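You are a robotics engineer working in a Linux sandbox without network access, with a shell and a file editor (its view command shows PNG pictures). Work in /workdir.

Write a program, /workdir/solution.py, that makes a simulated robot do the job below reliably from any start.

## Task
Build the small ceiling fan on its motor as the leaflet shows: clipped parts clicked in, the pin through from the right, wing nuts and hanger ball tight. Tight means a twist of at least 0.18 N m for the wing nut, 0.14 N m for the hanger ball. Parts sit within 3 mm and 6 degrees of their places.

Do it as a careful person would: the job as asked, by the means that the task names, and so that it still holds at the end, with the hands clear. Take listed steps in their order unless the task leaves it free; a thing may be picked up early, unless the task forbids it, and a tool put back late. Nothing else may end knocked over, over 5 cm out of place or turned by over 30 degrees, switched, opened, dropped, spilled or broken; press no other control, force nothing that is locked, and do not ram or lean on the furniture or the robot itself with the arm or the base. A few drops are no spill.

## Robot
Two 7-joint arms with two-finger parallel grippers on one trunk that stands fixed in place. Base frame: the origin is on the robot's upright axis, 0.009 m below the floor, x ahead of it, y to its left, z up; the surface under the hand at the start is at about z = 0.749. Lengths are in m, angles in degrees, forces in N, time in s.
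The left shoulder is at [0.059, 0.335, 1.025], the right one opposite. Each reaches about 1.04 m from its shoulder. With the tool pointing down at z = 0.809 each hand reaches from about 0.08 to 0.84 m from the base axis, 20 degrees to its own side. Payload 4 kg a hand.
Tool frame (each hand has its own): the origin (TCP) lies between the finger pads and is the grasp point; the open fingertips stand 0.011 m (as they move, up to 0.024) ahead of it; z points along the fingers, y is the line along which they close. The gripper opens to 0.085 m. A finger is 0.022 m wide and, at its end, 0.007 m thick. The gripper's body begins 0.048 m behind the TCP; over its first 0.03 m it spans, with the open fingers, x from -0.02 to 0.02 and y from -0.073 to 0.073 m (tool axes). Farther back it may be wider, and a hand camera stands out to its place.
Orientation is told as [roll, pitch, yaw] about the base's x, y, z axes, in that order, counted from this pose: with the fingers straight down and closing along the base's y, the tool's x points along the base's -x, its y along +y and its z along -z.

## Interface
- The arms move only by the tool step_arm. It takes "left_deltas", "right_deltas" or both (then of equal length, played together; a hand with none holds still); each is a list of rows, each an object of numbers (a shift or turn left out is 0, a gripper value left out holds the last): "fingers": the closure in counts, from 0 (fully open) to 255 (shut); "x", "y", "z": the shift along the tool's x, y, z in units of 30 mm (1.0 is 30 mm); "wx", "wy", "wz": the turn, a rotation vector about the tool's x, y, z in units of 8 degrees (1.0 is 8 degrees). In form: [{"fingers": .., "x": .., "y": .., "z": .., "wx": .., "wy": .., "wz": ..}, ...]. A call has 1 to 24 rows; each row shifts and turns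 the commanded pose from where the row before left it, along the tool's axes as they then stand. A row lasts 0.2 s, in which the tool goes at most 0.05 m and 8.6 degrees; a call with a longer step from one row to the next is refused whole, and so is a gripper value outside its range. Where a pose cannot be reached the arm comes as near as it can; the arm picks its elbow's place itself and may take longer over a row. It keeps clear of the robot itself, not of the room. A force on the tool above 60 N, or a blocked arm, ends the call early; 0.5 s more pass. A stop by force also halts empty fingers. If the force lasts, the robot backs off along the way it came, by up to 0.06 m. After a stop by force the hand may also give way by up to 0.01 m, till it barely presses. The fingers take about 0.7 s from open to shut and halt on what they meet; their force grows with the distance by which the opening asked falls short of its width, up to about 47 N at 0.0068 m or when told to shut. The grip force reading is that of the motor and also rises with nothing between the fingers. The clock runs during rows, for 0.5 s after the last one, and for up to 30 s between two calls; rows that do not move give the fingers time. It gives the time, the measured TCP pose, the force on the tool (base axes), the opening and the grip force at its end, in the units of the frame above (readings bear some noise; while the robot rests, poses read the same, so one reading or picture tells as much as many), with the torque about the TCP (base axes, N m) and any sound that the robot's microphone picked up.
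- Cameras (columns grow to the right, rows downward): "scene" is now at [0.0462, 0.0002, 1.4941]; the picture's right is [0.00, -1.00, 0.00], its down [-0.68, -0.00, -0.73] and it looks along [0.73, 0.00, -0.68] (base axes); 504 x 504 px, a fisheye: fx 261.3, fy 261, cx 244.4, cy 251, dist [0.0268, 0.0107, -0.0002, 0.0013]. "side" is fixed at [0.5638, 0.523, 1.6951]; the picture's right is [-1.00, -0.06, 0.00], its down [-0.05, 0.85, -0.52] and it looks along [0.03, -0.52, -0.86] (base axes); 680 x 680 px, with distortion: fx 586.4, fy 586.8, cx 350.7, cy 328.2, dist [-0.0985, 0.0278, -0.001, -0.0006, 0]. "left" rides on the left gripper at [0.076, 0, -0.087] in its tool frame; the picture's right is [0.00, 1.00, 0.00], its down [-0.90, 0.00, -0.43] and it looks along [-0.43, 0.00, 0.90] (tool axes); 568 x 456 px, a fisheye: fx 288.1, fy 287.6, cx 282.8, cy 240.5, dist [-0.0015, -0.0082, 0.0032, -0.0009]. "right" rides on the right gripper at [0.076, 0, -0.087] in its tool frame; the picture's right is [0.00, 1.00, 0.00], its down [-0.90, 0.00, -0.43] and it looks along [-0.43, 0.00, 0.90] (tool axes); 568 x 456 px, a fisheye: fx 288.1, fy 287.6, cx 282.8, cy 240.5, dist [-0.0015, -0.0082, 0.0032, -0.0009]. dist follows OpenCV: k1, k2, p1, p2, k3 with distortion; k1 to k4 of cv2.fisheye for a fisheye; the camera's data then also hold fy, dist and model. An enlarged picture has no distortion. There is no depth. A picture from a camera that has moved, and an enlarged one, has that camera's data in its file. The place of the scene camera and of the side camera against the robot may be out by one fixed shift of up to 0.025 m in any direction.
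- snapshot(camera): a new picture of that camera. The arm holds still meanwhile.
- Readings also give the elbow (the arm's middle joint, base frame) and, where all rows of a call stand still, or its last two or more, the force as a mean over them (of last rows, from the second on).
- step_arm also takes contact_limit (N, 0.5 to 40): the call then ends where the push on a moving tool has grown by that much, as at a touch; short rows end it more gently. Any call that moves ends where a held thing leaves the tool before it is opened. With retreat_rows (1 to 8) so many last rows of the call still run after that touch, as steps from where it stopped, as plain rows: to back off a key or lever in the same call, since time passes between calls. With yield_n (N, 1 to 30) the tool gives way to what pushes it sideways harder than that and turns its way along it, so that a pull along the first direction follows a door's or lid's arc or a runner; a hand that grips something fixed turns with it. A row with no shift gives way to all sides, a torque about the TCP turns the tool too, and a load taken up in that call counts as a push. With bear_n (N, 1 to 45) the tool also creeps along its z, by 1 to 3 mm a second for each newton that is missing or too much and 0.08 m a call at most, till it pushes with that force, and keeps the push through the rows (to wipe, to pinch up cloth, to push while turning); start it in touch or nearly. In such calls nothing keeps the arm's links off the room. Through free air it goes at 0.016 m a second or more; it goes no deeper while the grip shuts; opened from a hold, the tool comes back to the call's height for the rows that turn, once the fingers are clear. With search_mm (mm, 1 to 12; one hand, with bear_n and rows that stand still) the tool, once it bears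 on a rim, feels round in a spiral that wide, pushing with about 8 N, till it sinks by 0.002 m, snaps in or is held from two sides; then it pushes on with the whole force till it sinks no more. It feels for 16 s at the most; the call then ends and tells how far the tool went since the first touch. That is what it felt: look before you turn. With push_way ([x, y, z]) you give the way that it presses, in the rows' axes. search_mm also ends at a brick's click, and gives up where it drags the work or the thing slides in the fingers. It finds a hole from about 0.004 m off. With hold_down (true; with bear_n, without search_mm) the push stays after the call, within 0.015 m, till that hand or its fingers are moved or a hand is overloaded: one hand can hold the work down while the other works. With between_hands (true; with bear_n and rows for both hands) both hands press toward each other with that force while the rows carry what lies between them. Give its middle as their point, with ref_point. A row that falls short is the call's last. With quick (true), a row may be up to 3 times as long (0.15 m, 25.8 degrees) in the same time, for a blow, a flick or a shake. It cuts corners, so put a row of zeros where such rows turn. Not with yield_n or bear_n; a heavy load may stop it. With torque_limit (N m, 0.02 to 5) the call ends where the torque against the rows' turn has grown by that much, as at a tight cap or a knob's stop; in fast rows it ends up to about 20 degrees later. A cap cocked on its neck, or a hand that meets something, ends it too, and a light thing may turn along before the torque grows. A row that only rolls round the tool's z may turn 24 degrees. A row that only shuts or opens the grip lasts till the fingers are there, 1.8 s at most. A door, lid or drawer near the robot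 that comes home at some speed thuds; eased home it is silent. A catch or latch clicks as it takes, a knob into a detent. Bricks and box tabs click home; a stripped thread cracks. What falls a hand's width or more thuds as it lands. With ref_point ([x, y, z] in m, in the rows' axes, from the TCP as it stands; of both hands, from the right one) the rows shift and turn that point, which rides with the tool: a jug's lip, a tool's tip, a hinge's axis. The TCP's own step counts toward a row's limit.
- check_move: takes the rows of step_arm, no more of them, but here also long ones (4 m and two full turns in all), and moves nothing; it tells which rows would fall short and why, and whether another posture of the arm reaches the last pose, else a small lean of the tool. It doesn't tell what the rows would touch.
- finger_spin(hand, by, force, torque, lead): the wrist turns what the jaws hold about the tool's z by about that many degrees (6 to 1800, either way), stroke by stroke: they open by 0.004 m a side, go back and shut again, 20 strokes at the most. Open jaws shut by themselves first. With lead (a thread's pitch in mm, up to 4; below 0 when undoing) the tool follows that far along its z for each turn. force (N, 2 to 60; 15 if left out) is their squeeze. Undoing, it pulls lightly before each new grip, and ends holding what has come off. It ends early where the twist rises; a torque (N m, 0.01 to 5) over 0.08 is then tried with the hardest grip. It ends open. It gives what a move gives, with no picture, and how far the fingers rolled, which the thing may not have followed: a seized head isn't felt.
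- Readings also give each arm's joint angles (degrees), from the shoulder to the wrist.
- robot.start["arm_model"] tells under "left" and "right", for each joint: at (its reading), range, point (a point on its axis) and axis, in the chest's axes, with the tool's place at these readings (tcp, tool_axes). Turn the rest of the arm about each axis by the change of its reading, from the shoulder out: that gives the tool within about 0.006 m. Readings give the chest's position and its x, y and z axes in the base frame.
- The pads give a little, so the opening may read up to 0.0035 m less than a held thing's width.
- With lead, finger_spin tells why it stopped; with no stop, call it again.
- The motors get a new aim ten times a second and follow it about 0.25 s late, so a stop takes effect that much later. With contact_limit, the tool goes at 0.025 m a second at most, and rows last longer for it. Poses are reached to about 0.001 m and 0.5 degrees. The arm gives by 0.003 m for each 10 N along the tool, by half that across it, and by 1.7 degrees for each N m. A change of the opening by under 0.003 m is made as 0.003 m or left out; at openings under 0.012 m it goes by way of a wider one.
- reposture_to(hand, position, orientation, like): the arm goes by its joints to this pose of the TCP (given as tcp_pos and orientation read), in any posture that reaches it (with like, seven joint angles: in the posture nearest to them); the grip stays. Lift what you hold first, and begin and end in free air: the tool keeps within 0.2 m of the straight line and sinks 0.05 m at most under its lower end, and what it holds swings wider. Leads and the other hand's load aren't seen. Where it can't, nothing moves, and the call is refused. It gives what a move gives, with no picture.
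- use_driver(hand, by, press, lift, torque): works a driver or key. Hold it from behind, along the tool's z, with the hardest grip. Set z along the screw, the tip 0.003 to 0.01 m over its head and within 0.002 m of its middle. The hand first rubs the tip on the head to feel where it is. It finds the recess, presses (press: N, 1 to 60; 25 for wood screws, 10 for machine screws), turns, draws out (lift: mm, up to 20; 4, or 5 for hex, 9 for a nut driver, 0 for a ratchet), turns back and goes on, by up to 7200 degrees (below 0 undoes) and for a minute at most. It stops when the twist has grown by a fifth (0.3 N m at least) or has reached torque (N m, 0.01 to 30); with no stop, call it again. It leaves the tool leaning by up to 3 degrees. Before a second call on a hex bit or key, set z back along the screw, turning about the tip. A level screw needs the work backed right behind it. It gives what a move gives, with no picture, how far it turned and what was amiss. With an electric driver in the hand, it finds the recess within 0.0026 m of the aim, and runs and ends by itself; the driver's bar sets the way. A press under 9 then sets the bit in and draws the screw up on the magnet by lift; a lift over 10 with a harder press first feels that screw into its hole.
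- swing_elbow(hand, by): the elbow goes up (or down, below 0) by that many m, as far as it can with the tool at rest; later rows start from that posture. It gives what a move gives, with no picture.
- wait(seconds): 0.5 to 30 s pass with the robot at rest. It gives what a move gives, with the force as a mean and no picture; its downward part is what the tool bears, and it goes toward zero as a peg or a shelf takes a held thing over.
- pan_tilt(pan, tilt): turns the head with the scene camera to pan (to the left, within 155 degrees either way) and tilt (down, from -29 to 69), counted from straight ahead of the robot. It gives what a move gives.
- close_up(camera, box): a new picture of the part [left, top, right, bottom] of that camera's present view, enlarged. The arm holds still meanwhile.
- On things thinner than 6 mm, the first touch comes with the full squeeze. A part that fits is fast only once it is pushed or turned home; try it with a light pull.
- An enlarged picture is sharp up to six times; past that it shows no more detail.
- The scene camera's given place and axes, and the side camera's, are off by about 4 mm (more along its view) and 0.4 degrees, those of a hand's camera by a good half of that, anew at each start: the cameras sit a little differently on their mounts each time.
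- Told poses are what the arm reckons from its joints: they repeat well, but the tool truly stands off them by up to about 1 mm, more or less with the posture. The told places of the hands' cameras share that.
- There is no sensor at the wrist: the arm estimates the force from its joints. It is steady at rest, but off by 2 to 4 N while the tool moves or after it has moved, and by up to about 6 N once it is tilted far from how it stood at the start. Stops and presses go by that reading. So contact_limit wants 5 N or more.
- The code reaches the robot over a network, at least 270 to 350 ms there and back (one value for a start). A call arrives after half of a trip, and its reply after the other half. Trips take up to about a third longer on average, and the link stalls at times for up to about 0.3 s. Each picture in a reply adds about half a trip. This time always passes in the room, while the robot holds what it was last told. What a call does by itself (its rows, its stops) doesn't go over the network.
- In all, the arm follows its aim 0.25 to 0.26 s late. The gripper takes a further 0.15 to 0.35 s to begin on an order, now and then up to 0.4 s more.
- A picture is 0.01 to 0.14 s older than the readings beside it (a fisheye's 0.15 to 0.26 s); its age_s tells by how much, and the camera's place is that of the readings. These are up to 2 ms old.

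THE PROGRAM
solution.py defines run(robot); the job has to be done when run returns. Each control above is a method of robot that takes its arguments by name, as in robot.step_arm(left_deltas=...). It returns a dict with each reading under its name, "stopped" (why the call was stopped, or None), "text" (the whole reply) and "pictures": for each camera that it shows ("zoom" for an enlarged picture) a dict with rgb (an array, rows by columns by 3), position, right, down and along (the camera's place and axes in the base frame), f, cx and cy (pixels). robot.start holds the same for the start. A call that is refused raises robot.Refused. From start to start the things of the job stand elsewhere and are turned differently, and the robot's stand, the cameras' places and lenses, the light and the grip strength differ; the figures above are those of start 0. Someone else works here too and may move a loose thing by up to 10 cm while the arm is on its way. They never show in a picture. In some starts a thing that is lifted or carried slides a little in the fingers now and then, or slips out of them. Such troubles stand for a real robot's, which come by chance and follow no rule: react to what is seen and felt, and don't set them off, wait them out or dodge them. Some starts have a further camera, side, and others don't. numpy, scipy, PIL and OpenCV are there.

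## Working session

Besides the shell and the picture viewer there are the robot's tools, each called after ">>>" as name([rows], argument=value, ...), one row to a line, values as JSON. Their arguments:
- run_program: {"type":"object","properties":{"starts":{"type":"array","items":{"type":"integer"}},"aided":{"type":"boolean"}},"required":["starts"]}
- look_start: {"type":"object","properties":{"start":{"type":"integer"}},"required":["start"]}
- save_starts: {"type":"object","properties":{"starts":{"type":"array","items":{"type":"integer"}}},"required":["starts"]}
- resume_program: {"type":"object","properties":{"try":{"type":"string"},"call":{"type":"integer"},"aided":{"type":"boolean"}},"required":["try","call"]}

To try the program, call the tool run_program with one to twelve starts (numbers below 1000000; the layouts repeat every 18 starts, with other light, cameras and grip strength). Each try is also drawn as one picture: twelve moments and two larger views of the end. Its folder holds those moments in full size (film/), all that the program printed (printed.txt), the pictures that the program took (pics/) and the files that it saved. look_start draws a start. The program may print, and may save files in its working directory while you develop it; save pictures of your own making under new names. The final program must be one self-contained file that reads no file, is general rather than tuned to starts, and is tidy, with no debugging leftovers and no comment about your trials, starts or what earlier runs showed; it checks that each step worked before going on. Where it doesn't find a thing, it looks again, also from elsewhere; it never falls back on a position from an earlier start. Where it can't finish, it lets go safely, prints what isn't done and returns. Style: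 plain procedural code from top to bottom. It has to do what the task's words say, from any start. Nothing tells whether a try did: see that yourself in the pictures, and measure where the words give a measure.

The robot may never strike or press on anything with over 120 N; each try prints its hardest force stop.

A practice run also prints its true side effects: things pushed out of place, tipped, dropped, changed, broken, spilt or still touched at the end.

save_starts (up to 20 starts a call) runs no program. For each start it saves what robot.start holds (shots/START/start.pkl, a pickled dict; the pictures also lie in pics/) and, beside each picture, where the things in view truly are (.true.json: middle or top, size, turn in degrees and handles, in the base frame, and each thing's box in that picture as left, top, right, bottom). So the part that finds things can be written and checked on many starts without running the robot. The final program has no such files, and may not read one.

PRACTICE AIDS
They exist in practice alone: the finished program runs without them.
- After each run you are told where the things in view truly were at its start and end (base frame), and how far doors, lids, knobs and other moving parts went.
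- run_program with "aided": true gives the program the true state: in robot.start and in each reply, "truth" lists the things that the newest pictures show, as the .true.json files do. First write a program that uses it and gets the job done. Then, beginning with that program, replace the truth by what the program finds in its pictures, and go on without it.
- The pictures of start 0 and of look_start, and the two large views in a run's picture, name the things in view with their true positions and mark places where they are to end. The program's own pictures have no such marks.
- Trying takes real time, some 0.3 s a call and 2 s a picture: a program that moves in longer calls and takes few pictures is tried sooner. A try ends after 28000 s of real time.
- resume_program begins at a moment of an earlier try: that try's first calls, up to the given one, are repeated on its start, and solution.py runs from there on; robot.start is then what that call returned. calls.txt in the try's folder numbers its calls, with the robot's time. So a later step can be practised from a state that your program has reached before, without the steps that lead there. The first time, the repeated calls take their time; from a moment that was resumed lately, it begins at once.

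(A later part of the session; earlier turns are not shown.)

```bash
cd /workdir; ls; ls dev; wc -l dev/p*.py solution.py
```

```text
K
L
S
__pycache__
bak
dev
my
pics
runs
shots
solution.py
start0
b0.py
build.sh
dv.py
e1.py
e2.py
e3.py
ed.py
g.py
lib0.py
m1.py
p1_core.py
p2_shapes.py
p3_models.py
p4_fit.py
p5_see.py
p6_move.py
p7_plan.py
p8_act.py
sheet.py
t_plan.py
t_survey.py
u.py
x_dev.py
x_util.py
   241 dev/p1_core.py
    90 dev/p2_shapes.py
   170 dev/p3_models.py
   140 dev/p4_fit.py
   190 dev/p5_see.py
   287 dev/p6_move.py
   199 dev/p7_plan.py
   422 dev/p8_act.py
  1803 solution.py
  3542 total
```

```bash
cd /workdir/dev; cat p1_core.py p2_shapes.py
```

```text
"""Builds the small ceiling fan in the order of its leaflet.

Lengths are in mm and angles in degrees. A pose is a 4 x 4 matrix in the base frame.
"""
import warnings

import cv2
import numpy as np
from scipy import ndimage
from scipy.spatial.transform import Rotation

X, Y, Z = np.eye(3)
HANDS = ("right", "left")
STATE = {}


class Failed(Exception):
    """A step did not work out; it may be tried again."""


# ---------------------------------------------------------------- poses

def second(pair):
    return pair[1]


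def unit(v):
    return v / np.maximum(np.linalg.norm(v, axis=-1, keepdims=True), 1e-12)


def wrap(angle):
    return (angle + 180.0) % 360.0 - 180.0


def heading(v):
    return np.degrees(np.arctan2(v[..., 1], v[..., 0]))


def between(a, b):
    return np.degrees(np.arccos(np.clip(np.sum(unit(a) * unit(b), -1), -1, 1)))


def shift(x=0.0, y=0.0, z=0.0):
    pose = np.eye(4)
    pose[:3, 3] = x, y, z
    return pose


def turn(vector):
    pose = np.eye(4)
    pose[:3, :3] = cv2.Rodrigues(np.radians(np.asarray(vector, float)))[0]
    return pose


def turn_of(pose):
    return Rotation.from_matrix(pose[:3, :3]).as_rotvec(degrees=True)


def inverse(pose):
    return np.linalg.inv(pose)


def moved(pose, points):
    return np.asarray(points, float) @ pose[:3, :3].T + pose[:3, 3]


def swing(a, b):
    """The shortest turn that takes direction a to direction b."""
    axis = np.cross(a, b)
    return unit(axis if np.linalg.norm(axis) > 1e-9 else np.cross(a, [0.6, 0.64, 0.48])) * between(a, b)


def gap(a, b):
    return np.linalg.norm(a[:3, 3] - b[:3, 3]), np.linalg.norm(turn_of(inverse(a) @ b))


# ---------------------------------------------------------------- the arms

DOWN = np.diag([-1.0, 1.0, -1.0, 1.0])
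UPPER_ARM, FOREARM, HAND = 421.0, 314.3, 309.5


def call(name, **arguments):
    reply = getattr(STATE["robot"], name)(**arguments)
    if "left_tcp_pos" in reply:
        STATE["reading"] = reply
    STATE["heard"] += reply.get("heard", "")
    return reply


def read(hand, name):
    return np.array(STATE["reading"][f"{hand}_{name}"], float)


def other(hand):
    return "left" if hand == "right" else "right"


def tool(hand):
    pose = shift(*1000 * read(hand, "tcp_pos"))
    pose[:3, :3] = Rotation.from_euler("xyz", read(hand, "orientation"), degrees=True).as_matrix()
    return pose @ DOWN


def opening(hand):
    return 1000 * float(read(hand, "grip_width"))


def fingertip(width):
    """How far the fingertips stand ahead of the TCP at this opening."""
    return np.sqrt(57.15 ** 2 - (width / 2 - 5.5) ** 2) - 32.9


def shoulder(hand):
    start = STATE["start"]
    point = np.array(start["arm_model"][hand]["point"][1]) @ np.array(start["chest axes"])
    return 1000 * (point + start["chest position"])


def posture(hand, poses):
    """With the elbow up: the arm's stretch, the wrist's three angles and the elbow's place."""
    along, across = poses[..., :3, 2], poses[..., :3, 1]
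    wrist = poses[..., :3, 3] - HAND * along - shoulder(hand)
    stretch = np.linalg.norm(wrist, axis=-1)
    hinge = unit(np.cross(Z, wrist))
    cosine = np.clip((UPPER_ARM ** 2 + stretch ** 2 - FOREARM ** 2) / (2 * UPPER_ARM * stretch), -1, 1)[..., None]
    elbow = UPPER_ARM * (cosine * unit(wrist) + np.sqrt(1 - cosine ** 2) * np.cross(unit(wrist), hinge))
    forearm = unit(wrist - elbow)
    bend_axis = unit(np.cross(forearm, along))

    def about(a, b, axis):
        return np.degrees(np.arctan2(np.sum(np.cross(a, b) * axis, -1), np.sum(a * b, -1)))

    return (stretch, about(hinge, bend_axis, forearm), between(forearm, along),
            about(bend_axis, -across, -along), elbow + shoulder(hand))


def strain(hand, poses):
    """0 for an easy pose, more near the joints' ends or across the trunk, infinite out of reach."""
    stretch, roll, bend, twist, elbow = posture(hand, poses)
    inward = heading(elbow - shoulder(hand)) * (1 if hand == "right" else -1)
    shares = np.array([(stretch - 690) / 40, (340 - stretch) / 60, (bend - 98) / 15, (45 - bend) / 27,
                       (abs(roll) - 110) / 45, (abs(twist) - 135) / 33, (inward - 38) / 16])
    return np.where(shares.max(0) > 1, np.inf, 3 * np.sum(np.maximum(shares, 0) ** 2, 0))


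def line(start, goal, pace=45.0):
    """Poses on the straight way to the goal, no more than one row apart."""
    distance, angle = gap(start, goal)
    count = int(max(distance / pace, angle / 8.3)) + 1
    return [shift(*(goal - start)[:3, 3] * t) @ start @ turn(turn_of(inverse(start) @ goal) * t)
            for t in np.arange(1, count + 1) / count]


def to_polar(hand, pose, twist):
    """A pose as the wrist's bearing and range from the shoulder, the height, two leans and the roll."""
    wrist = moved(pose, -HAND * Z) - shoulder(hand)
    local = turn(-Z * heading(wrist)) @ pose
    lean = swing(-Z, local[:3, 2])
    roll = heading((turn(-lean) @ local)[:3, 0])
    return np.array([heading(wrist), np.hypot(*wrist[:2]), pose[2, 3], *lean[:2], twist + wrap(roll - twist)])


def from_polar(hand, values):
    """The reverse, drawn in toward the shoulder where the arm would be too short."""
    bearing, span, height, lean_x, lean_y, roll = values
    pose = turn([lean_x, lean_y, 0]) @ turn(Z * (roll + 180)) @ DOWN
    rise = height - HAND * pose[2, 2] - shoulder(hand)[2]
    wrist = shift(min(span, np.sqrt(732 ** 2 - rise ** 2)), 0, rise)
    return shift(*shoulder(hand)) @ turn(Z * bearing) @ wrist @ pose @ shift(0, 0, HAND)


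def within_reach(hand, pose):
    return from_polar(hand, to_polar(hand, pose, 0))


def rows_along(start, path):
    rows = []
    for before, after in zip([start] + path[:-1], path):
        change = inverse(before) @ after
        values = [*change[:3, 3] / 30, *turn_of(change) / 8]
        rows.append(dict(zip(("x", "y", "z", "wx", "wy", "wz"), map(float, values))))
    return rows


def step(hand, rows, **options):
    reply = call("step_arm", **{f"{hand}_deltas": rows}, **options)
    if STATE["load"] and "left the tool" in (reply["stopped"] or ""):
        raise Failed(f"the {STATE['load']['thing']['name']} has slipped out")
    return reply


def follow(hand, path, **options):
    rows = rows_along(tool(hand), path)
    for first in range(0, len(rows), 24):
        reply = step(hand, rows[first:first + 24], **options)
        if reply["stopped"]:
            break
    return reply


def sweep(hand, waypoints, tolerance, pace=45.0):
    """Goes through free air by way of these poses, and tells whether the arm got to the last."""
    path = [pose for start, end in zip([tool(hand)] + waypoints, waypoints) for pose in line(start, end, pace)]
    if stopped := follow(hand, path)["stopped"]:
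        raise Failed(stopped)
    if max(gap(tool(hand), path[-1])) > tolerance:
        note("short", gap(tool(hand), path[-1]), read(hand, "joint angles"), posture(hand, path[-1])[:4])
    return max(gap(tool(hand), path[-1])) <= tolerance


def reach(hand, goal, tolerance=0.35):
    """Goes straight to a pose nearby and makes up for what the arm falls short."""
    for _ in range(3):
        distance, angle = gap(tool(hand), goal)
        if distance > tolerance or angle > 2 * tolerance:
            sweep(hand, [goal], 4, 15)
    if max(gap(tool(hand), goal)) > 2.5:
        raise Failed("the arm fell short")


def jaws(width):
    return {"fingers": float(np.interp(width, [0, 24.8, 52.1, 85.3], [255, 180, 100, 0]))}


def fingers(hand, width):
    return step(hand, [jaws(width)])


def reposture(hand, goal):
    """Goes to the pose by the joints, to end with the elbow up."""
    stretch, roll, bend, twist, elbow = posture(hand, goal)
    side = 1 if hand == "right" else -1
    upper = elbow - shoulder(hand)
    fold = between(upper, goal[:3, 3] - HAND * goal[:3, 2] - elbow)
    like = [side * heading(upper), between(Z, upper), 0, fold, -side * roll, bend, side * twist]
    with warnings.catch_warnings():
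        warnings.simplefilter("ignore")
        angles = Rotation.from_matrix((goal @ DOWN)[:3, :3]).as_euler("xyz", degrees=True)
    return call("reposture_to", hand=hand, position=(goal[:3, 3] / 1000).tolist(),
                orientation=angles.tolist(), like=[float(v) for v in like])


# ---------------------------------------------------------------- shapes

def loft(rings, caps=True):
    """The triangles, facing outward, of the solid through these rings of points."""
    rings = np.array(rings, float)
    if caps:
        rings = np.concatenate([rings[:1] * 0 + rings[0].mean(0), rings, rings[:1] * 0 + rings[-1].mean(0)])
    a, d = rings[:-1], rings[1:]
    b, c = np.roll(a, -1, 1), np.roll(d, -1, 1)
    faces = np.concatenate([np.stack([a, b, c], 2), np.stack([a, c, d], 2)]).reshape(-1, 3, 3)
    faces = faces[np.linalg.norm(np.cross(faces[:, 1] - faces[:, 0], faces[:, 2] - faces[:, 0]), axis=1) > 1e-6]
    return faces if np.linalg.det(faces).sum() > 0 else faces[:, ::-1]


def circle(radius, count=24):
    angles = np.arange(count) * 2 * np.pi / count
    return radius * np.c_[np.cos(angles), np.sin(angles)]


def oblong(length, width, radius=0.0, steps=3):
    angles = np.radians([90 * quarter + a for quarter in range(4)
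                         for a in (np.linspace(0.01, 89.99, steps) if radius else [45])])
    ways = np.c_[np.cos(angles), np.sin(angles)]
    return np.sign(ways) * [length / 2 - radius, width / 2 - radius] + radius * ways


def level(outline, z):
    return np.c_[outline, np.full(len(outline), z)]


def prism(outline, low, high):
    return loft([level(outline, low), level(outline, high)])


def box(x0, x1, y0, y1, z0, z1):
    return prism([(x0, y0), (x1, y0), (x1, y1), (x0, y1)], z0, z1)


def rounded_box(length, width, height, radius):
    return loft([level(oblong(length - 2 * inset, width - 2 * inset, radius - 0.9 * inset), z)
                 for inset, z in [(radius, -height / 2), (0.3 * radius, 0.3 * radius - height / 2),
                                  (0, radius - height / 2), (0, height / 2 - radius),
                                  (0.3 * radius, height / 2 - 0.3 * radius), (radius, height / 2)]])


def lathe(profile, count=24):
    """A solid of revolution from (radius, z) pairs; a profile that ends where it began leaves a hole."""
    return loft([level(circle(r, count), z) for r, z in profile], caps=profile[0] != profile[-1])


def cloud_on(faces, spacing):
    """Points all over the triangles, about this far apart."""
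    points = []
    for face in faces:
        count = int(1.5 * np.linalg.norm(face - np.roll(face, 1, 0), axis=1).max() / spacing) + 1
        i, j = np.triu_indices(count + 1)
        points.append(np.c_[i, j - i, count - j] @ face / count)
    points = np.concatenate([faces.reshape(-1, 3), *points])
    return points[np.unique(np.round(points / spacing) @ [1, 2e3, 4e6], return_index=True)[1]]


def shape(sharp=(), smooth=(), holes=(), spacing=1.0):
    """A model for fitting: its triangles, and points on its edges with the normals on either side.

    Smooth solids show only their outline. Holes are (x, z, radius, facing) circles on flat faces.
    """
    edges = []
    for number, faces in enumerate([*sharp, *smooth]):
        normals = unit(np.cross(faces[:, 1] - faces[:, 0], faces[:, 2] - faces[:, 0]))
        open_edges = {}
        for face, keys, normal in zip(faces, np.round(faces, 5).tolist(), normals):
            for i in range(3):
                twin = open_edges.pop((*keys[i - 1], *keys[i]), None)
                if twin is None:
                    open_edges[(*keys[i], *keys[i - 1])] = normal
                elif twin @ normal < 0.9999:
                    edges.append((face[i], face[i - 1], normal, twin, number < len(sharp) and twin @ normal < 0.85))
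    for x, z, radius, facing in holes:
        rim = level(circle(radius, 20) + [x, 0], z)
        edges += [(a, b, facing * Z, facing * Z, True) for a, b in zip(rim, np.roll(rim, 1, 0))]
    starts, ends, left, right, crease = map(np.array, zip(*edges))
    counts = np.maximum(np.round(np.linalg.norm(ends - starts, axis=1) / spacing), 1).astype(int)
    edge = np.repeat(np.arange(len(counts)), counts)
    share = np.concatenate([(np.arange(n) + 0.5) / n for n in counts])[:, None]
    faces = np.concatenate([*sharp, *smooth])
    return {"faces": faces, "cloud": cloud_on(faces, 1.6 * spacing), "ways": unit(ends - starts)[edge],
            "points": starts[edge] + share * (ends - starts)[edge],
            "left": left[edge], "right": right[edge], "crease": crease[edge]}
```

```bash
cd /workdir/dev; cat p8_act.py
```

```text
# ---------------------------------------------------------------- taking things and putting them down

def feel_toward(hand, goal, limit=8):
    """Goes straight to the goal unless the tool meets something; gives what is left of the way."""
    way = unit((goal - tool(hand))[:3, 3])
    reply = follow(hand, line(tool(hand), goal, 10), contact_limit=limit)
    note("feel", reply["stopped"], (tool(hand) - goal)[:3, 3], read(hand, "contact_force"), extra(reply))
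    return (goal - tool(hand))[:3, 3] @ way


def back_off(hand, way, distance):
    follow(hand, line(tool(hand), within_reach(hand, shift(*way * distance) @ tool(hand)), 15))


def over_bench(pose, width):
    return shift(0, 0, lift_off_bench(pose, width)) @ pose


def pinch_point(pose, width):
    return moved(pose, Z * (fingertip(width) - 5))


def frame_for(thing):
    return 25 + min(PARTS[thing["name"]]["radius"], 45)


def zoom_on_load(move):
    return zoom(move["hand"], pinch_point(tool(move["hand"]), move["width"]), frame_for(move["thing"]))


def pick(move):
    """Takes the thing, after a last look from close by, and lifts it."""
    thing, hand, width, (way, jaw) = move["thing"], move["hand"], move["width"], move["take"]
    name, planned = thing["name"], thing["pose"]
    grasp = over_bench(settled(name, planned) @ move["pose"], width)
    thing["sure"] = False
    park(other(hand))
    travel(hand, shift(*way * 70) @ grasp, [shift(*way * 30) @ grasp], jaw)
    view = zoom(hand, pinch_point(grasp, width), frame_for(thing))
    support = refit(thing, [view], (2, 2, 0.4, 1, 1, 3), 3)
    note("pick", name, hand, "lean", between(grasp[:3, 2], -Z), "support", support, "shift", (thing["pose"] - planned)[:3, 3])
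    keep("pick", view, [thing])
    if support < 0.22 or gap(thing["pose"], planned)[0] > 3:
        raise Failed(f"the {name} has moved")
    move["origin"], grasp = thing["pose"], over_bench(settled(name, thing["pose"]) @ move["pose"], width)
    reach(hand, shift(*way * 18) @ grasp, 0.6)
    if feel_toward(hand, grasp) < 2.3:
        if gap(tool(hand), grasp)[0] > 0.8:
            sweep(hand, [grasp], 3)
        fingers(hand, 0)
    note("shut", (tool(hand) - grasp)[:3, 3], read(hand, "contact_force"), opening(hand), width, read(hand, "finger_force"))
    if not max(width - (4.5 if move["seats"] else 30), 1.5) < opening(hand) < move["span"] + 3:
        fingers(hand, jaw)
        back_off(hand, way, 70)
        raise Failed(f"the fingers did not get hold of the {name}")
    off_middle = moved(inverse(tool(hand)), pinch_point(grasp, width))[1]
    move["pose"], STATE["load"] = inverse(thing["pose"]) @ tool(hand) @ shift(0, off_middle), move
    back_off(hand, way, 70 if way[2] < 0.99 else 45 if name == "downrod" else 25)
    move["support"] = 0.35
    measure_load(move, zoom_on_load(move), 3)


def measure_load(move, view, looseness=1, slides=()):
    """Finds how the thing sits in the fingers; tells whether it shows there as clearly as it did before.

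    Slides (along the tool's x and z, and about its y) are further guesses, which must suit far better to count.
    """
    thing, hand, held = move["thing"], tool(move["hand"]), inverse(move["pose"])
    model, slack = PARTS[thing["name"]]["model"], np.array([0.4, 0.3, 0.4, 1, 2, 1]) * looseness
    if opening(move["hand"]) < 1.5:
        raise Failed(f"the {thing['name']} has slipped out")
    pose, support = fit(model, hand @ held, [view], slack, 3, hand)
    found = [fit(model, hand @ shift(x, 0, z) @ about(Z * 17, Y * angle) @ held, [view], slack, 4, hand)
             for x, z, angle in slides]
    first = support
    if best := [entry for entry in found if entry[1] > max(support + 0.12, max(map(second, found)) - 0.02)]:
        pose, support = min(best, key=lambda entry: sum(gap(entry[0], hand @ held)))
    clear = support > 0.8 * move["support"]
    note("load" + "WIDE" * len(best[:1]), thing["name"], "" if clear else "UNCLEAR", first, support, (inverse(hand) @ pose - held)[:3, 3], turn_of(inverse(hand) @ pose @ inverse(held)), "w", opening(move["hand"]), len(slides))
    thing["pose"] = pose if clear else hand @ held
    keep("load", view, [thing])
    if clear:
        move.update(pose=inverse(pose) @ hand, support=support)
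    return clear


def examine(move):
    """Measures the held thing afresh, in front of the nearest patch of bare bench."""
    hand, floor, start = move["hand"], STATE["bench"][2, 3], tool(move["hand"])
    points = obstacles(all_but(move["thing"]))
    heights, options = height_map(points, 5), []
    for pose in (shift(x, y, 30) @ start for x in span(240, 20) for y in span(240, 20)):
        outline = cloud_of(move["thing"]["name"], pose @ inverse(move["pose"]))[::25]
        behind = np.array([cast({"pose": pose @ MOUNT}, outline, floor + rise) for rise in (1, 25, 50)])
        cluttered = (heights(behind) > behind[..., 2]) | (abs(moved(inverse(STATE["bench"]), behind)[..., 0] - 80) > 300)
        if moved(inverse(STATE["bench"]), outline)[:, 0].mean() > -170:
            options.append((pose, 8 * cluttered.any(0).mean() + strain(hand, pose) + gap(pose, start)[0] / 100))
    travel(hand, next((pose for pose, _ in sorted(options, key=second) if room(points, pose, 85, 21) > 20), start))
    move["support"] = 0.35
    measure_load(move, zoom_on_load(move), 3, STATE["random"].normal(0, [3.5, 3.5, 8], (60, 3)))


def let_go(move, way, jaw):
    """Opens the fingers, draws back and sees whether the thing stays as it was left."""
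    hand, thing = move["hand"], move["thing"]
    left = thing["pose"] = tool(hand) @ inverse(move["pose"])
    STATE["load"] = None
    fingers(hand, jaw)
    back_off(hand, way, 30 if abs(way[2] - 0.5) > 0.49 else 70)
    view = zoom(hand, left[:3, 3], frame_for(thing))
    support = refit(thing, [view], (1.5, 1.5, 1, 2, 2, 3), 3)
    note("let go", thing["name"], support, gap(thing["pose"], left), nearest_seat(thing)[1])
    keep("left", view, [thing])
    thing["sure"] = support > 0.42 and gap(thing["pose"], left)[0] < 2.5


def set_down(move, place, way, jaw):
    hand, width = move["hand"], move["width"]
    pose = over_bench(place @ move["pose"], width)
    travel(hand, shift(*way * 70) @ pose, [shift(*way * 14) @ pose])
    measure_load(move, zoom_on_load(move))
    feel_toward(hand, within_reach(hand, over_bench(place @ move["pose"], width)))
    let_go(move, way, jaw)


def put_back(move):
    """Returns what the hand holds to where it was taken from; if it is gone, it has to be looked for."""
    fingers(move["hand"], 0)
    if opening(move["hand"]) < 1.5:
        STATE.update(things=all_but(move["thing"]), load=None, surveyed=False)
    else:
        set_down(move, move["origin"], *move["take"])
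        move["thing"]["sure"] = False


# ---------------------------------------------------------------- fitting the parts

def line_up(move):
    """Holds the part before its seat and judges both in one picture; gives the seat, and whether the part was clear."""
    name, hand, seat = move["thing"]["name"], move["hand"], move["place"]
    way, lead = way_out(name), SEATS[name][2]
    travel(hand, shift(*way * (lead + 30)) @ seat @ move["pose"], [shift(*way * (lead + 9)) @ seat @ move["pose"]])
    view = zoom(hand, seat[:3, 3] + way * lead, 70)
    clear = measure_load(move, view)
    motor, support = fit(MOTOR, STATE["motor"], [view], [1, 1, 0.5, 0.1, 0.1, 0.2], 2.5,
                         blockers=[solid_of(thing) for thing in STATE["things"]])
    note("motor", support, (motor - STATE["motor"])[:3, 3])
    return motor @ inverse(STATE["motor"]) @ seat, clear


def mount(move):
    """Puts the held part on its seat. Where it catches, it is measured and lined up anew, and at last felt in."""
    name, hand, STATE["heard"] = move["thing"]["name"], move["hand"], ""
    way, (lead, short) = way_out(name), SEATS[name][2:]
    for attempt in range(3):
        if attempt:
            examine(move)
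        seat, clear = line_up(move)
        if not clear and not attempt:
            continue
        goal = shift(*way * short) @ seat @ move["pose"]
        reach(hand, shift(*way * (lead - short + 2) + move.get("sway", 0)) @ goal)
        checkpoint("lined up " + name)
        if feel_toward(hand, goal) > 2.6 and attempt == 2:
            reply = step(hand, [{}] * 6, bear_n=9, search_mm=3, push_way=(-way @ tool(hand)[:3, :3]).tolist())
            show(hand, reply, "search")
        offset = (tool(hand) - goal)[:3, 3]
        if offset @ way < 2.6 and np.linalg.norm(np.cross(offset, way)) < 4:
            return let_go(move, *move["put"])
        note("CAUGHT", name, offset)
        back_off(hand, way, lead - offset @ way + 10)
    raise Failed(f"the {name} does not go on")


def easiest(courses, costs, width, things):
    """The hand and the course of tool poses that suit best, among those that leave the gripper room."""
    costs = np.array([strain(hand, courses).mean(1) + costs + gap(tool(hand), courses[0, 0])[0] / 1000
                      for hand in STATE["hands"]])
    costs += STATE["random"].uniform(0, 0.5 * STATE["failures"], costs.shape)
    points = obstacles(things)
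    points = points[np.linalg.norm(points - courses[0, 0, :3, 3], axis=1) < 200]
    for index in np.argsort(costs, None)[:np.isfinite(costs).sum()]:
        course = courses[index % len(courses)]
        if all(room(points, pose, width) > 2 for pose in course):
            note("easiest", STATE["hands"][index // len(courses)], costs.flat[index], between(course[0, :3, 2], -Z))
            return STATE["hands"][index // len(courses)], course
    raise Failed("no hand gets there")


def lean_on(hand, way, force, rest):
    """Builds up a push against the given direction, free of side load, till a snap or the force; then eases off."""
    sunk = np.zeros(3)
    for _ in range(14):
        felt = read(hand, "contact_force") - rest
        if "snap" in STATE["heard"] or felt @ way > force - 2:
            break
        nudge = (felt - way * min(force, felt @ way + 9)) / 1.8
        reply = follow(hand, [shift(*nudge) @ tool(hand)])
        show(hand, reply, "press")
        if reply["stopped"]:
            return
        sunk += nudge
    follow(hand, line(tool(hand), shift(*-sunk) @ tool(hand), 10))


def push_home(thing, face, leans, force):
    """Presses on a face of the part (a pose with z out of its middle) with the shut fingertips, flat or by an edge."""
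    (seat, distance), way = nearest_seat(thing), way_out(thing["name"])
    poses = np.array([seat @ face @ spin @ turn(Y * lean) @ DOWN @ shift(aside, 0, -fingertip(0)) for spin in ROUND
                      for lean in leans for aside in ([10.5 * np.sign(lean)] if lean else [0, 3, -3])])
    hand, (pose,) = easiest(poses[:, None], between(poses[:, :3, 2], -Z) ** 0.5 / 2, 0, all_but(thing))
    before = shift(*way * (distance + 7)) @ pose
    park(other(hand))
    travel(hand, shift(0, 0, 30) @ before, width=0)
    reach(hand, before, 0.5)
    rest = read(hand, "contact_force")
    feel_toward(hand, pose, 6)
    lean_on(hand, way, force, rest)
    sweep(hand, [before, shift(0, 0, 25) @ before], 8, 15)


def click_in(thing):
    if "snap" not in STATE["heard"]:
        push_home(thing, shift(*2 * PARTS[thing["name"]]["middle"]), span(20, 4), 55)
    if "snap" not in STATE["heard"]:
        raise Failed(f"the {thing['name']} has not clicked")


def push_through(thing):
    leans = [side * lean for side in (1, -1) for lean in range(45, 80, 5)]
    push_home(thing, shift(-14) @ turn(Y * -90), leans, min(12 + 8 * STATE["failures"], 36))


def screw_nut(thing):
    """Drives the wing nut down with the fingers as a loose fork, half a turn at a time, till it is tight."""
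    (seat, distance), jaw, stroke = nearest_seat(thing), 12.5, 204
    forks = np.array([shift(*thing["pose"][:3, 3] + 10 * Z) @ turn(moved(turn(Z * bearing), Y * -lean)) @ spin @ DOWN
                      @ shift(0, 0, -fingertip(jaw))
                      for lean in range(0, 18, 2) for bearing in span(90, 15) for spin in ROUND])
    rolls = np.array([turn(Z * roll) for roll in range(0, stroke + 50, 25)])
    hand, (fork, *_) = easiest(shift(0, 0, 11) @ forks[:, None] @ rolls, between(forks[:, :3, 2], -Z) / 8, jaw,
                               all_but(thing))
    done = (heading(fork[:3, 0]) - heading(thing["pose"][:3, 1])) % 180
    park(other(hand))
    travel(hand, shift(0, 0, 20) @ fork @ turn(Z * done), width=jaw)
    for count in range(24):
        above = shift(0, 0, -min(0.4 * count, distance)) @ fork @ turn(Z * done)
        reach(hand, above, 0.9)
        if feel_toward(hand, shift(0, 0, -11) @ above) > 3:
            break
        rows = int((stroke - done) / 21) + 1
        reply = step(hand, [{"wz": (stroke - done) / rows / 8}] * rows, torque_limit=TWIST)
        show(hand, reply, f"stroke {count}")
        thing["pose"] = (shift(*seat[:3, 3] + Z * max(distance - 0.4 * (count + 1), 0))
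                         @ turn(Z * (heading(tool(hand)[:3, 1]) + stroke - 180)))
        if resisted(reply):
            step(hand, [{"wz": -1.5}])
            reply = step(hand, [{"wz": 0.5}] * 14, torque_limit=TWIST)
            show(hand, reply, "confirm")
            fingers(hand, 25)
            back_off(hand, Z, 25)
            if resisted(reply):
                return
            break
        step(hand, [{"wz": -2.55} | jaws(18), {}, {"z": -11 / 30}, {}, {"wz": -2.55} | jaws(jaw)] + [{"wz": -2.55}] * 8)
        done = 0
    raise Failed("the wing nut is not yet tight")


TWIST = 0.3


def resisted(reply):
    return "torque" in (reply["stopped"] or "")


def screw_ball(thing):
    """Screws the ball down, a third of a turn with each new grip, till it is tight."""
    centre, width = thing["pose"][:3, 3], 40
    holds = np.array([shift(*centre) @ hold["pose"] for hold in PARTS["hanger ball"]["grips"]])
    turns = np.array([about(centre, -Z * angle) for angle in range(0, 161, 8)])
    hand, course = easiest(turns @ holds[:, None], between(holds[:, :3, 2], -Z) / 15, width + 14, all_but(thing))
    stroke = list(course[:16])
    park(other(hand))
    travel(hand, shift(0, 0, 30) @ stroke[0], width=width + 14)
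    feel_toward(hand, stroke[0])
    checkpoint("at ball")
    for count in range(20):
        reach(hand, stroke[0], 0.6)
        fingers(hand, 0)
        show(hand, STATE["reading"], "gripped")
        reply = follow(hand, stroke[1:], torque_limit=TWIST)
        show(hand, reply, f"stroke {count} {gap(tool(hand), stroke[0])[1]:.0f}")
        if resisted(reply):
            fingers(hand, width + 10)
            fingers(hand, 0)
            reply = follow(hand, [about(centre, -Z * angle) @ tool(hand) for angle in range(3, 40, 3)], torque_limit=TWIST)
            show(hand, reply, f"confirm {gap(tool(hand), stroke[0])[1]:.0f}")
        fingers(hand, width + 14)
        if resisted(reply):
            return back_off(hand, Z, 30)
        sweep(hand, stroke[int(gap(tool(hand), stroke[0])[1] / 8)::-1], 5)
    raise Failed("the hanger ball is not yet tight")


FASTENINGS = {"terminal block": click_in, "capacitor": click_in, "wing nut": screw_nut, "pin": push_through,
              "hanger ball": screw_ball}


def rod_sway():
    """How far the top of the fitted downrod stands off the motor's axis."""
    rod = next(thing for thing in fitted_things() if thing["name"] == "downrod")
    views = look_twice(rod)
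    support = refit(rod, views, (0.5, 0.5, 0.3, 1, 1, 0.1), 3)
    note("sway", support, moved(rod["pose"], 120 * Z) - moved(STATE["motor"], 120 * Z), rod["pose"][:3, 2] * 120)
    keep("swaya", views[0], [rod]), keep("swayb", views[1], [rod])
    return (rod["pose"][:3, 2] - Z) * 120


def carry(thing, direct=True):
    """Takes the thing to its seat, or to a place from which it can get there."""
    move = plan(thing, direct)
    if move["final"] and thing["name"] in ON_ROD:
        move["sway"] = rod_sway()
    pick(move)
    checkpoint("picked " + thing["name"], move)
    thing.update(handled=True, tries=0)
    if move["final"]:
        mount(move)
    else:
        set_down(move, move["place"], *move["put"])


def advance(name):
    """Takes the next small step toward having one more part of this name fitted."""
    loose = [thing for thing in STATE["things"] if not thing["fitted"]]
    due = [thing for thing in loose if thing["name"] == name]
    if name == "blade" and STATE["failures"] < 6:
        due = [thing for thing in loose if thing["name"] != name and under_fan(thing)] or due
    if STATE["load"]:
        return put_back(STATE["load"])
    if not STATE["surveyed"]:
        return survey()
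    if not due:
        STATE["surveyed"] = False
        raise Failed(f"no {name} is to be seen")
    thing = min(due, key=lambda thing: (not thing["handled"], gap(thing["pose"], STATE["motor"])[0]))
    if not thing["sure"]:
        inspect(thing)
    if thing["name"] != name:
        return carry(thing, direct=False)
    seat, distance = nearest_seat(thing)
    if thing["fast"] and distance > 2.5:
        thing.update(sure=False, fast=np.isinf(distance))
        raise Failed(f"the {name} is not home")
    if thing["fast"] or (name not in FASTENINGS and distance < 2):
        note("FITTED", name, (inverse(seat) @ thing["pose"])[:3, 3], between(seat[:3, 2], thing["pose"][:3, 2]), "failures", STATE["failures"])
        thing.update(pose=seat, fitted=True)
        STATE["failures"] = 0
    elif name in FASTENINGS and distance < SEATS[name][2] - 1:
        thing["sure"] = False
        FASTENINGS[name](thing)
        thing.update(fast=True, pose=nearest_seat(thing)[0])
    else:
        carry(thing)


def prepare():
    """Finds the motor and learns which hands can work on it."""
    for hand in HANDS:
        park(hand)
    view, motors = find_motor(), {}
    for hand in HANDS[::-1]:
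        try:
            motors[hand] = measure_motor(hand)
            note("motor", hand, motors[hand][:3, 3], STATE["correction"][hand][:3, 3], turn_of(STATE["correction"][hand]))
        except Failed as failure:
            print(f"The {hand} arm is left out: {failure}.")
    if not motors:
        raise Failed("neither hand could measure the motor")
    set_motor(np.mean(list(motors.values()), 0))
    STATE.update(hands=list(motors), leaflet=match_leaflet(view))


def undone():
    return [name for name in SEATS for _ in range(missing(name, fitted_things()))]


def attempt(action, *arguments):
    try:
        action(*arguments)
    except (Failed, STATE["robot"].Refused) as failure:
        note("FAILED", action.__name__, arguments[:1] if action is advance else "", failure)
        print(f"Setback: {failure}.")
        STATE["failures"] += 1
        STATE["surveyed"] &= STATE["failures"] % 4 > 0


def assemble():
    for _ in range(250):
        if not undone() or STATE["failures"] >= 5:
            break
        if STATE["hands"]:
            attempt(advance, undone()[0])
        else:
            attempt(prepare)
        checkpoint("step")
    if STATE["load"]:
        attempt(put_back, STATE["load"])
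    for hand in HANDS:
        attempt(park, hand)
    print(f"Not done: {', '.join(undone())}." if undone() else "The fan is built.")


def run(robot):
    STATE.clear()
    STATE.update(robot=robot, start=robot.start, reading=robot.start, things=[], load=None, hands=[], heard="",
                 failures=0, surveyed=False, greens={}, correction={hand: np.eye(4) for hand in HANDS},
                 random=np.random.default_rng(0))
    assemble()
```

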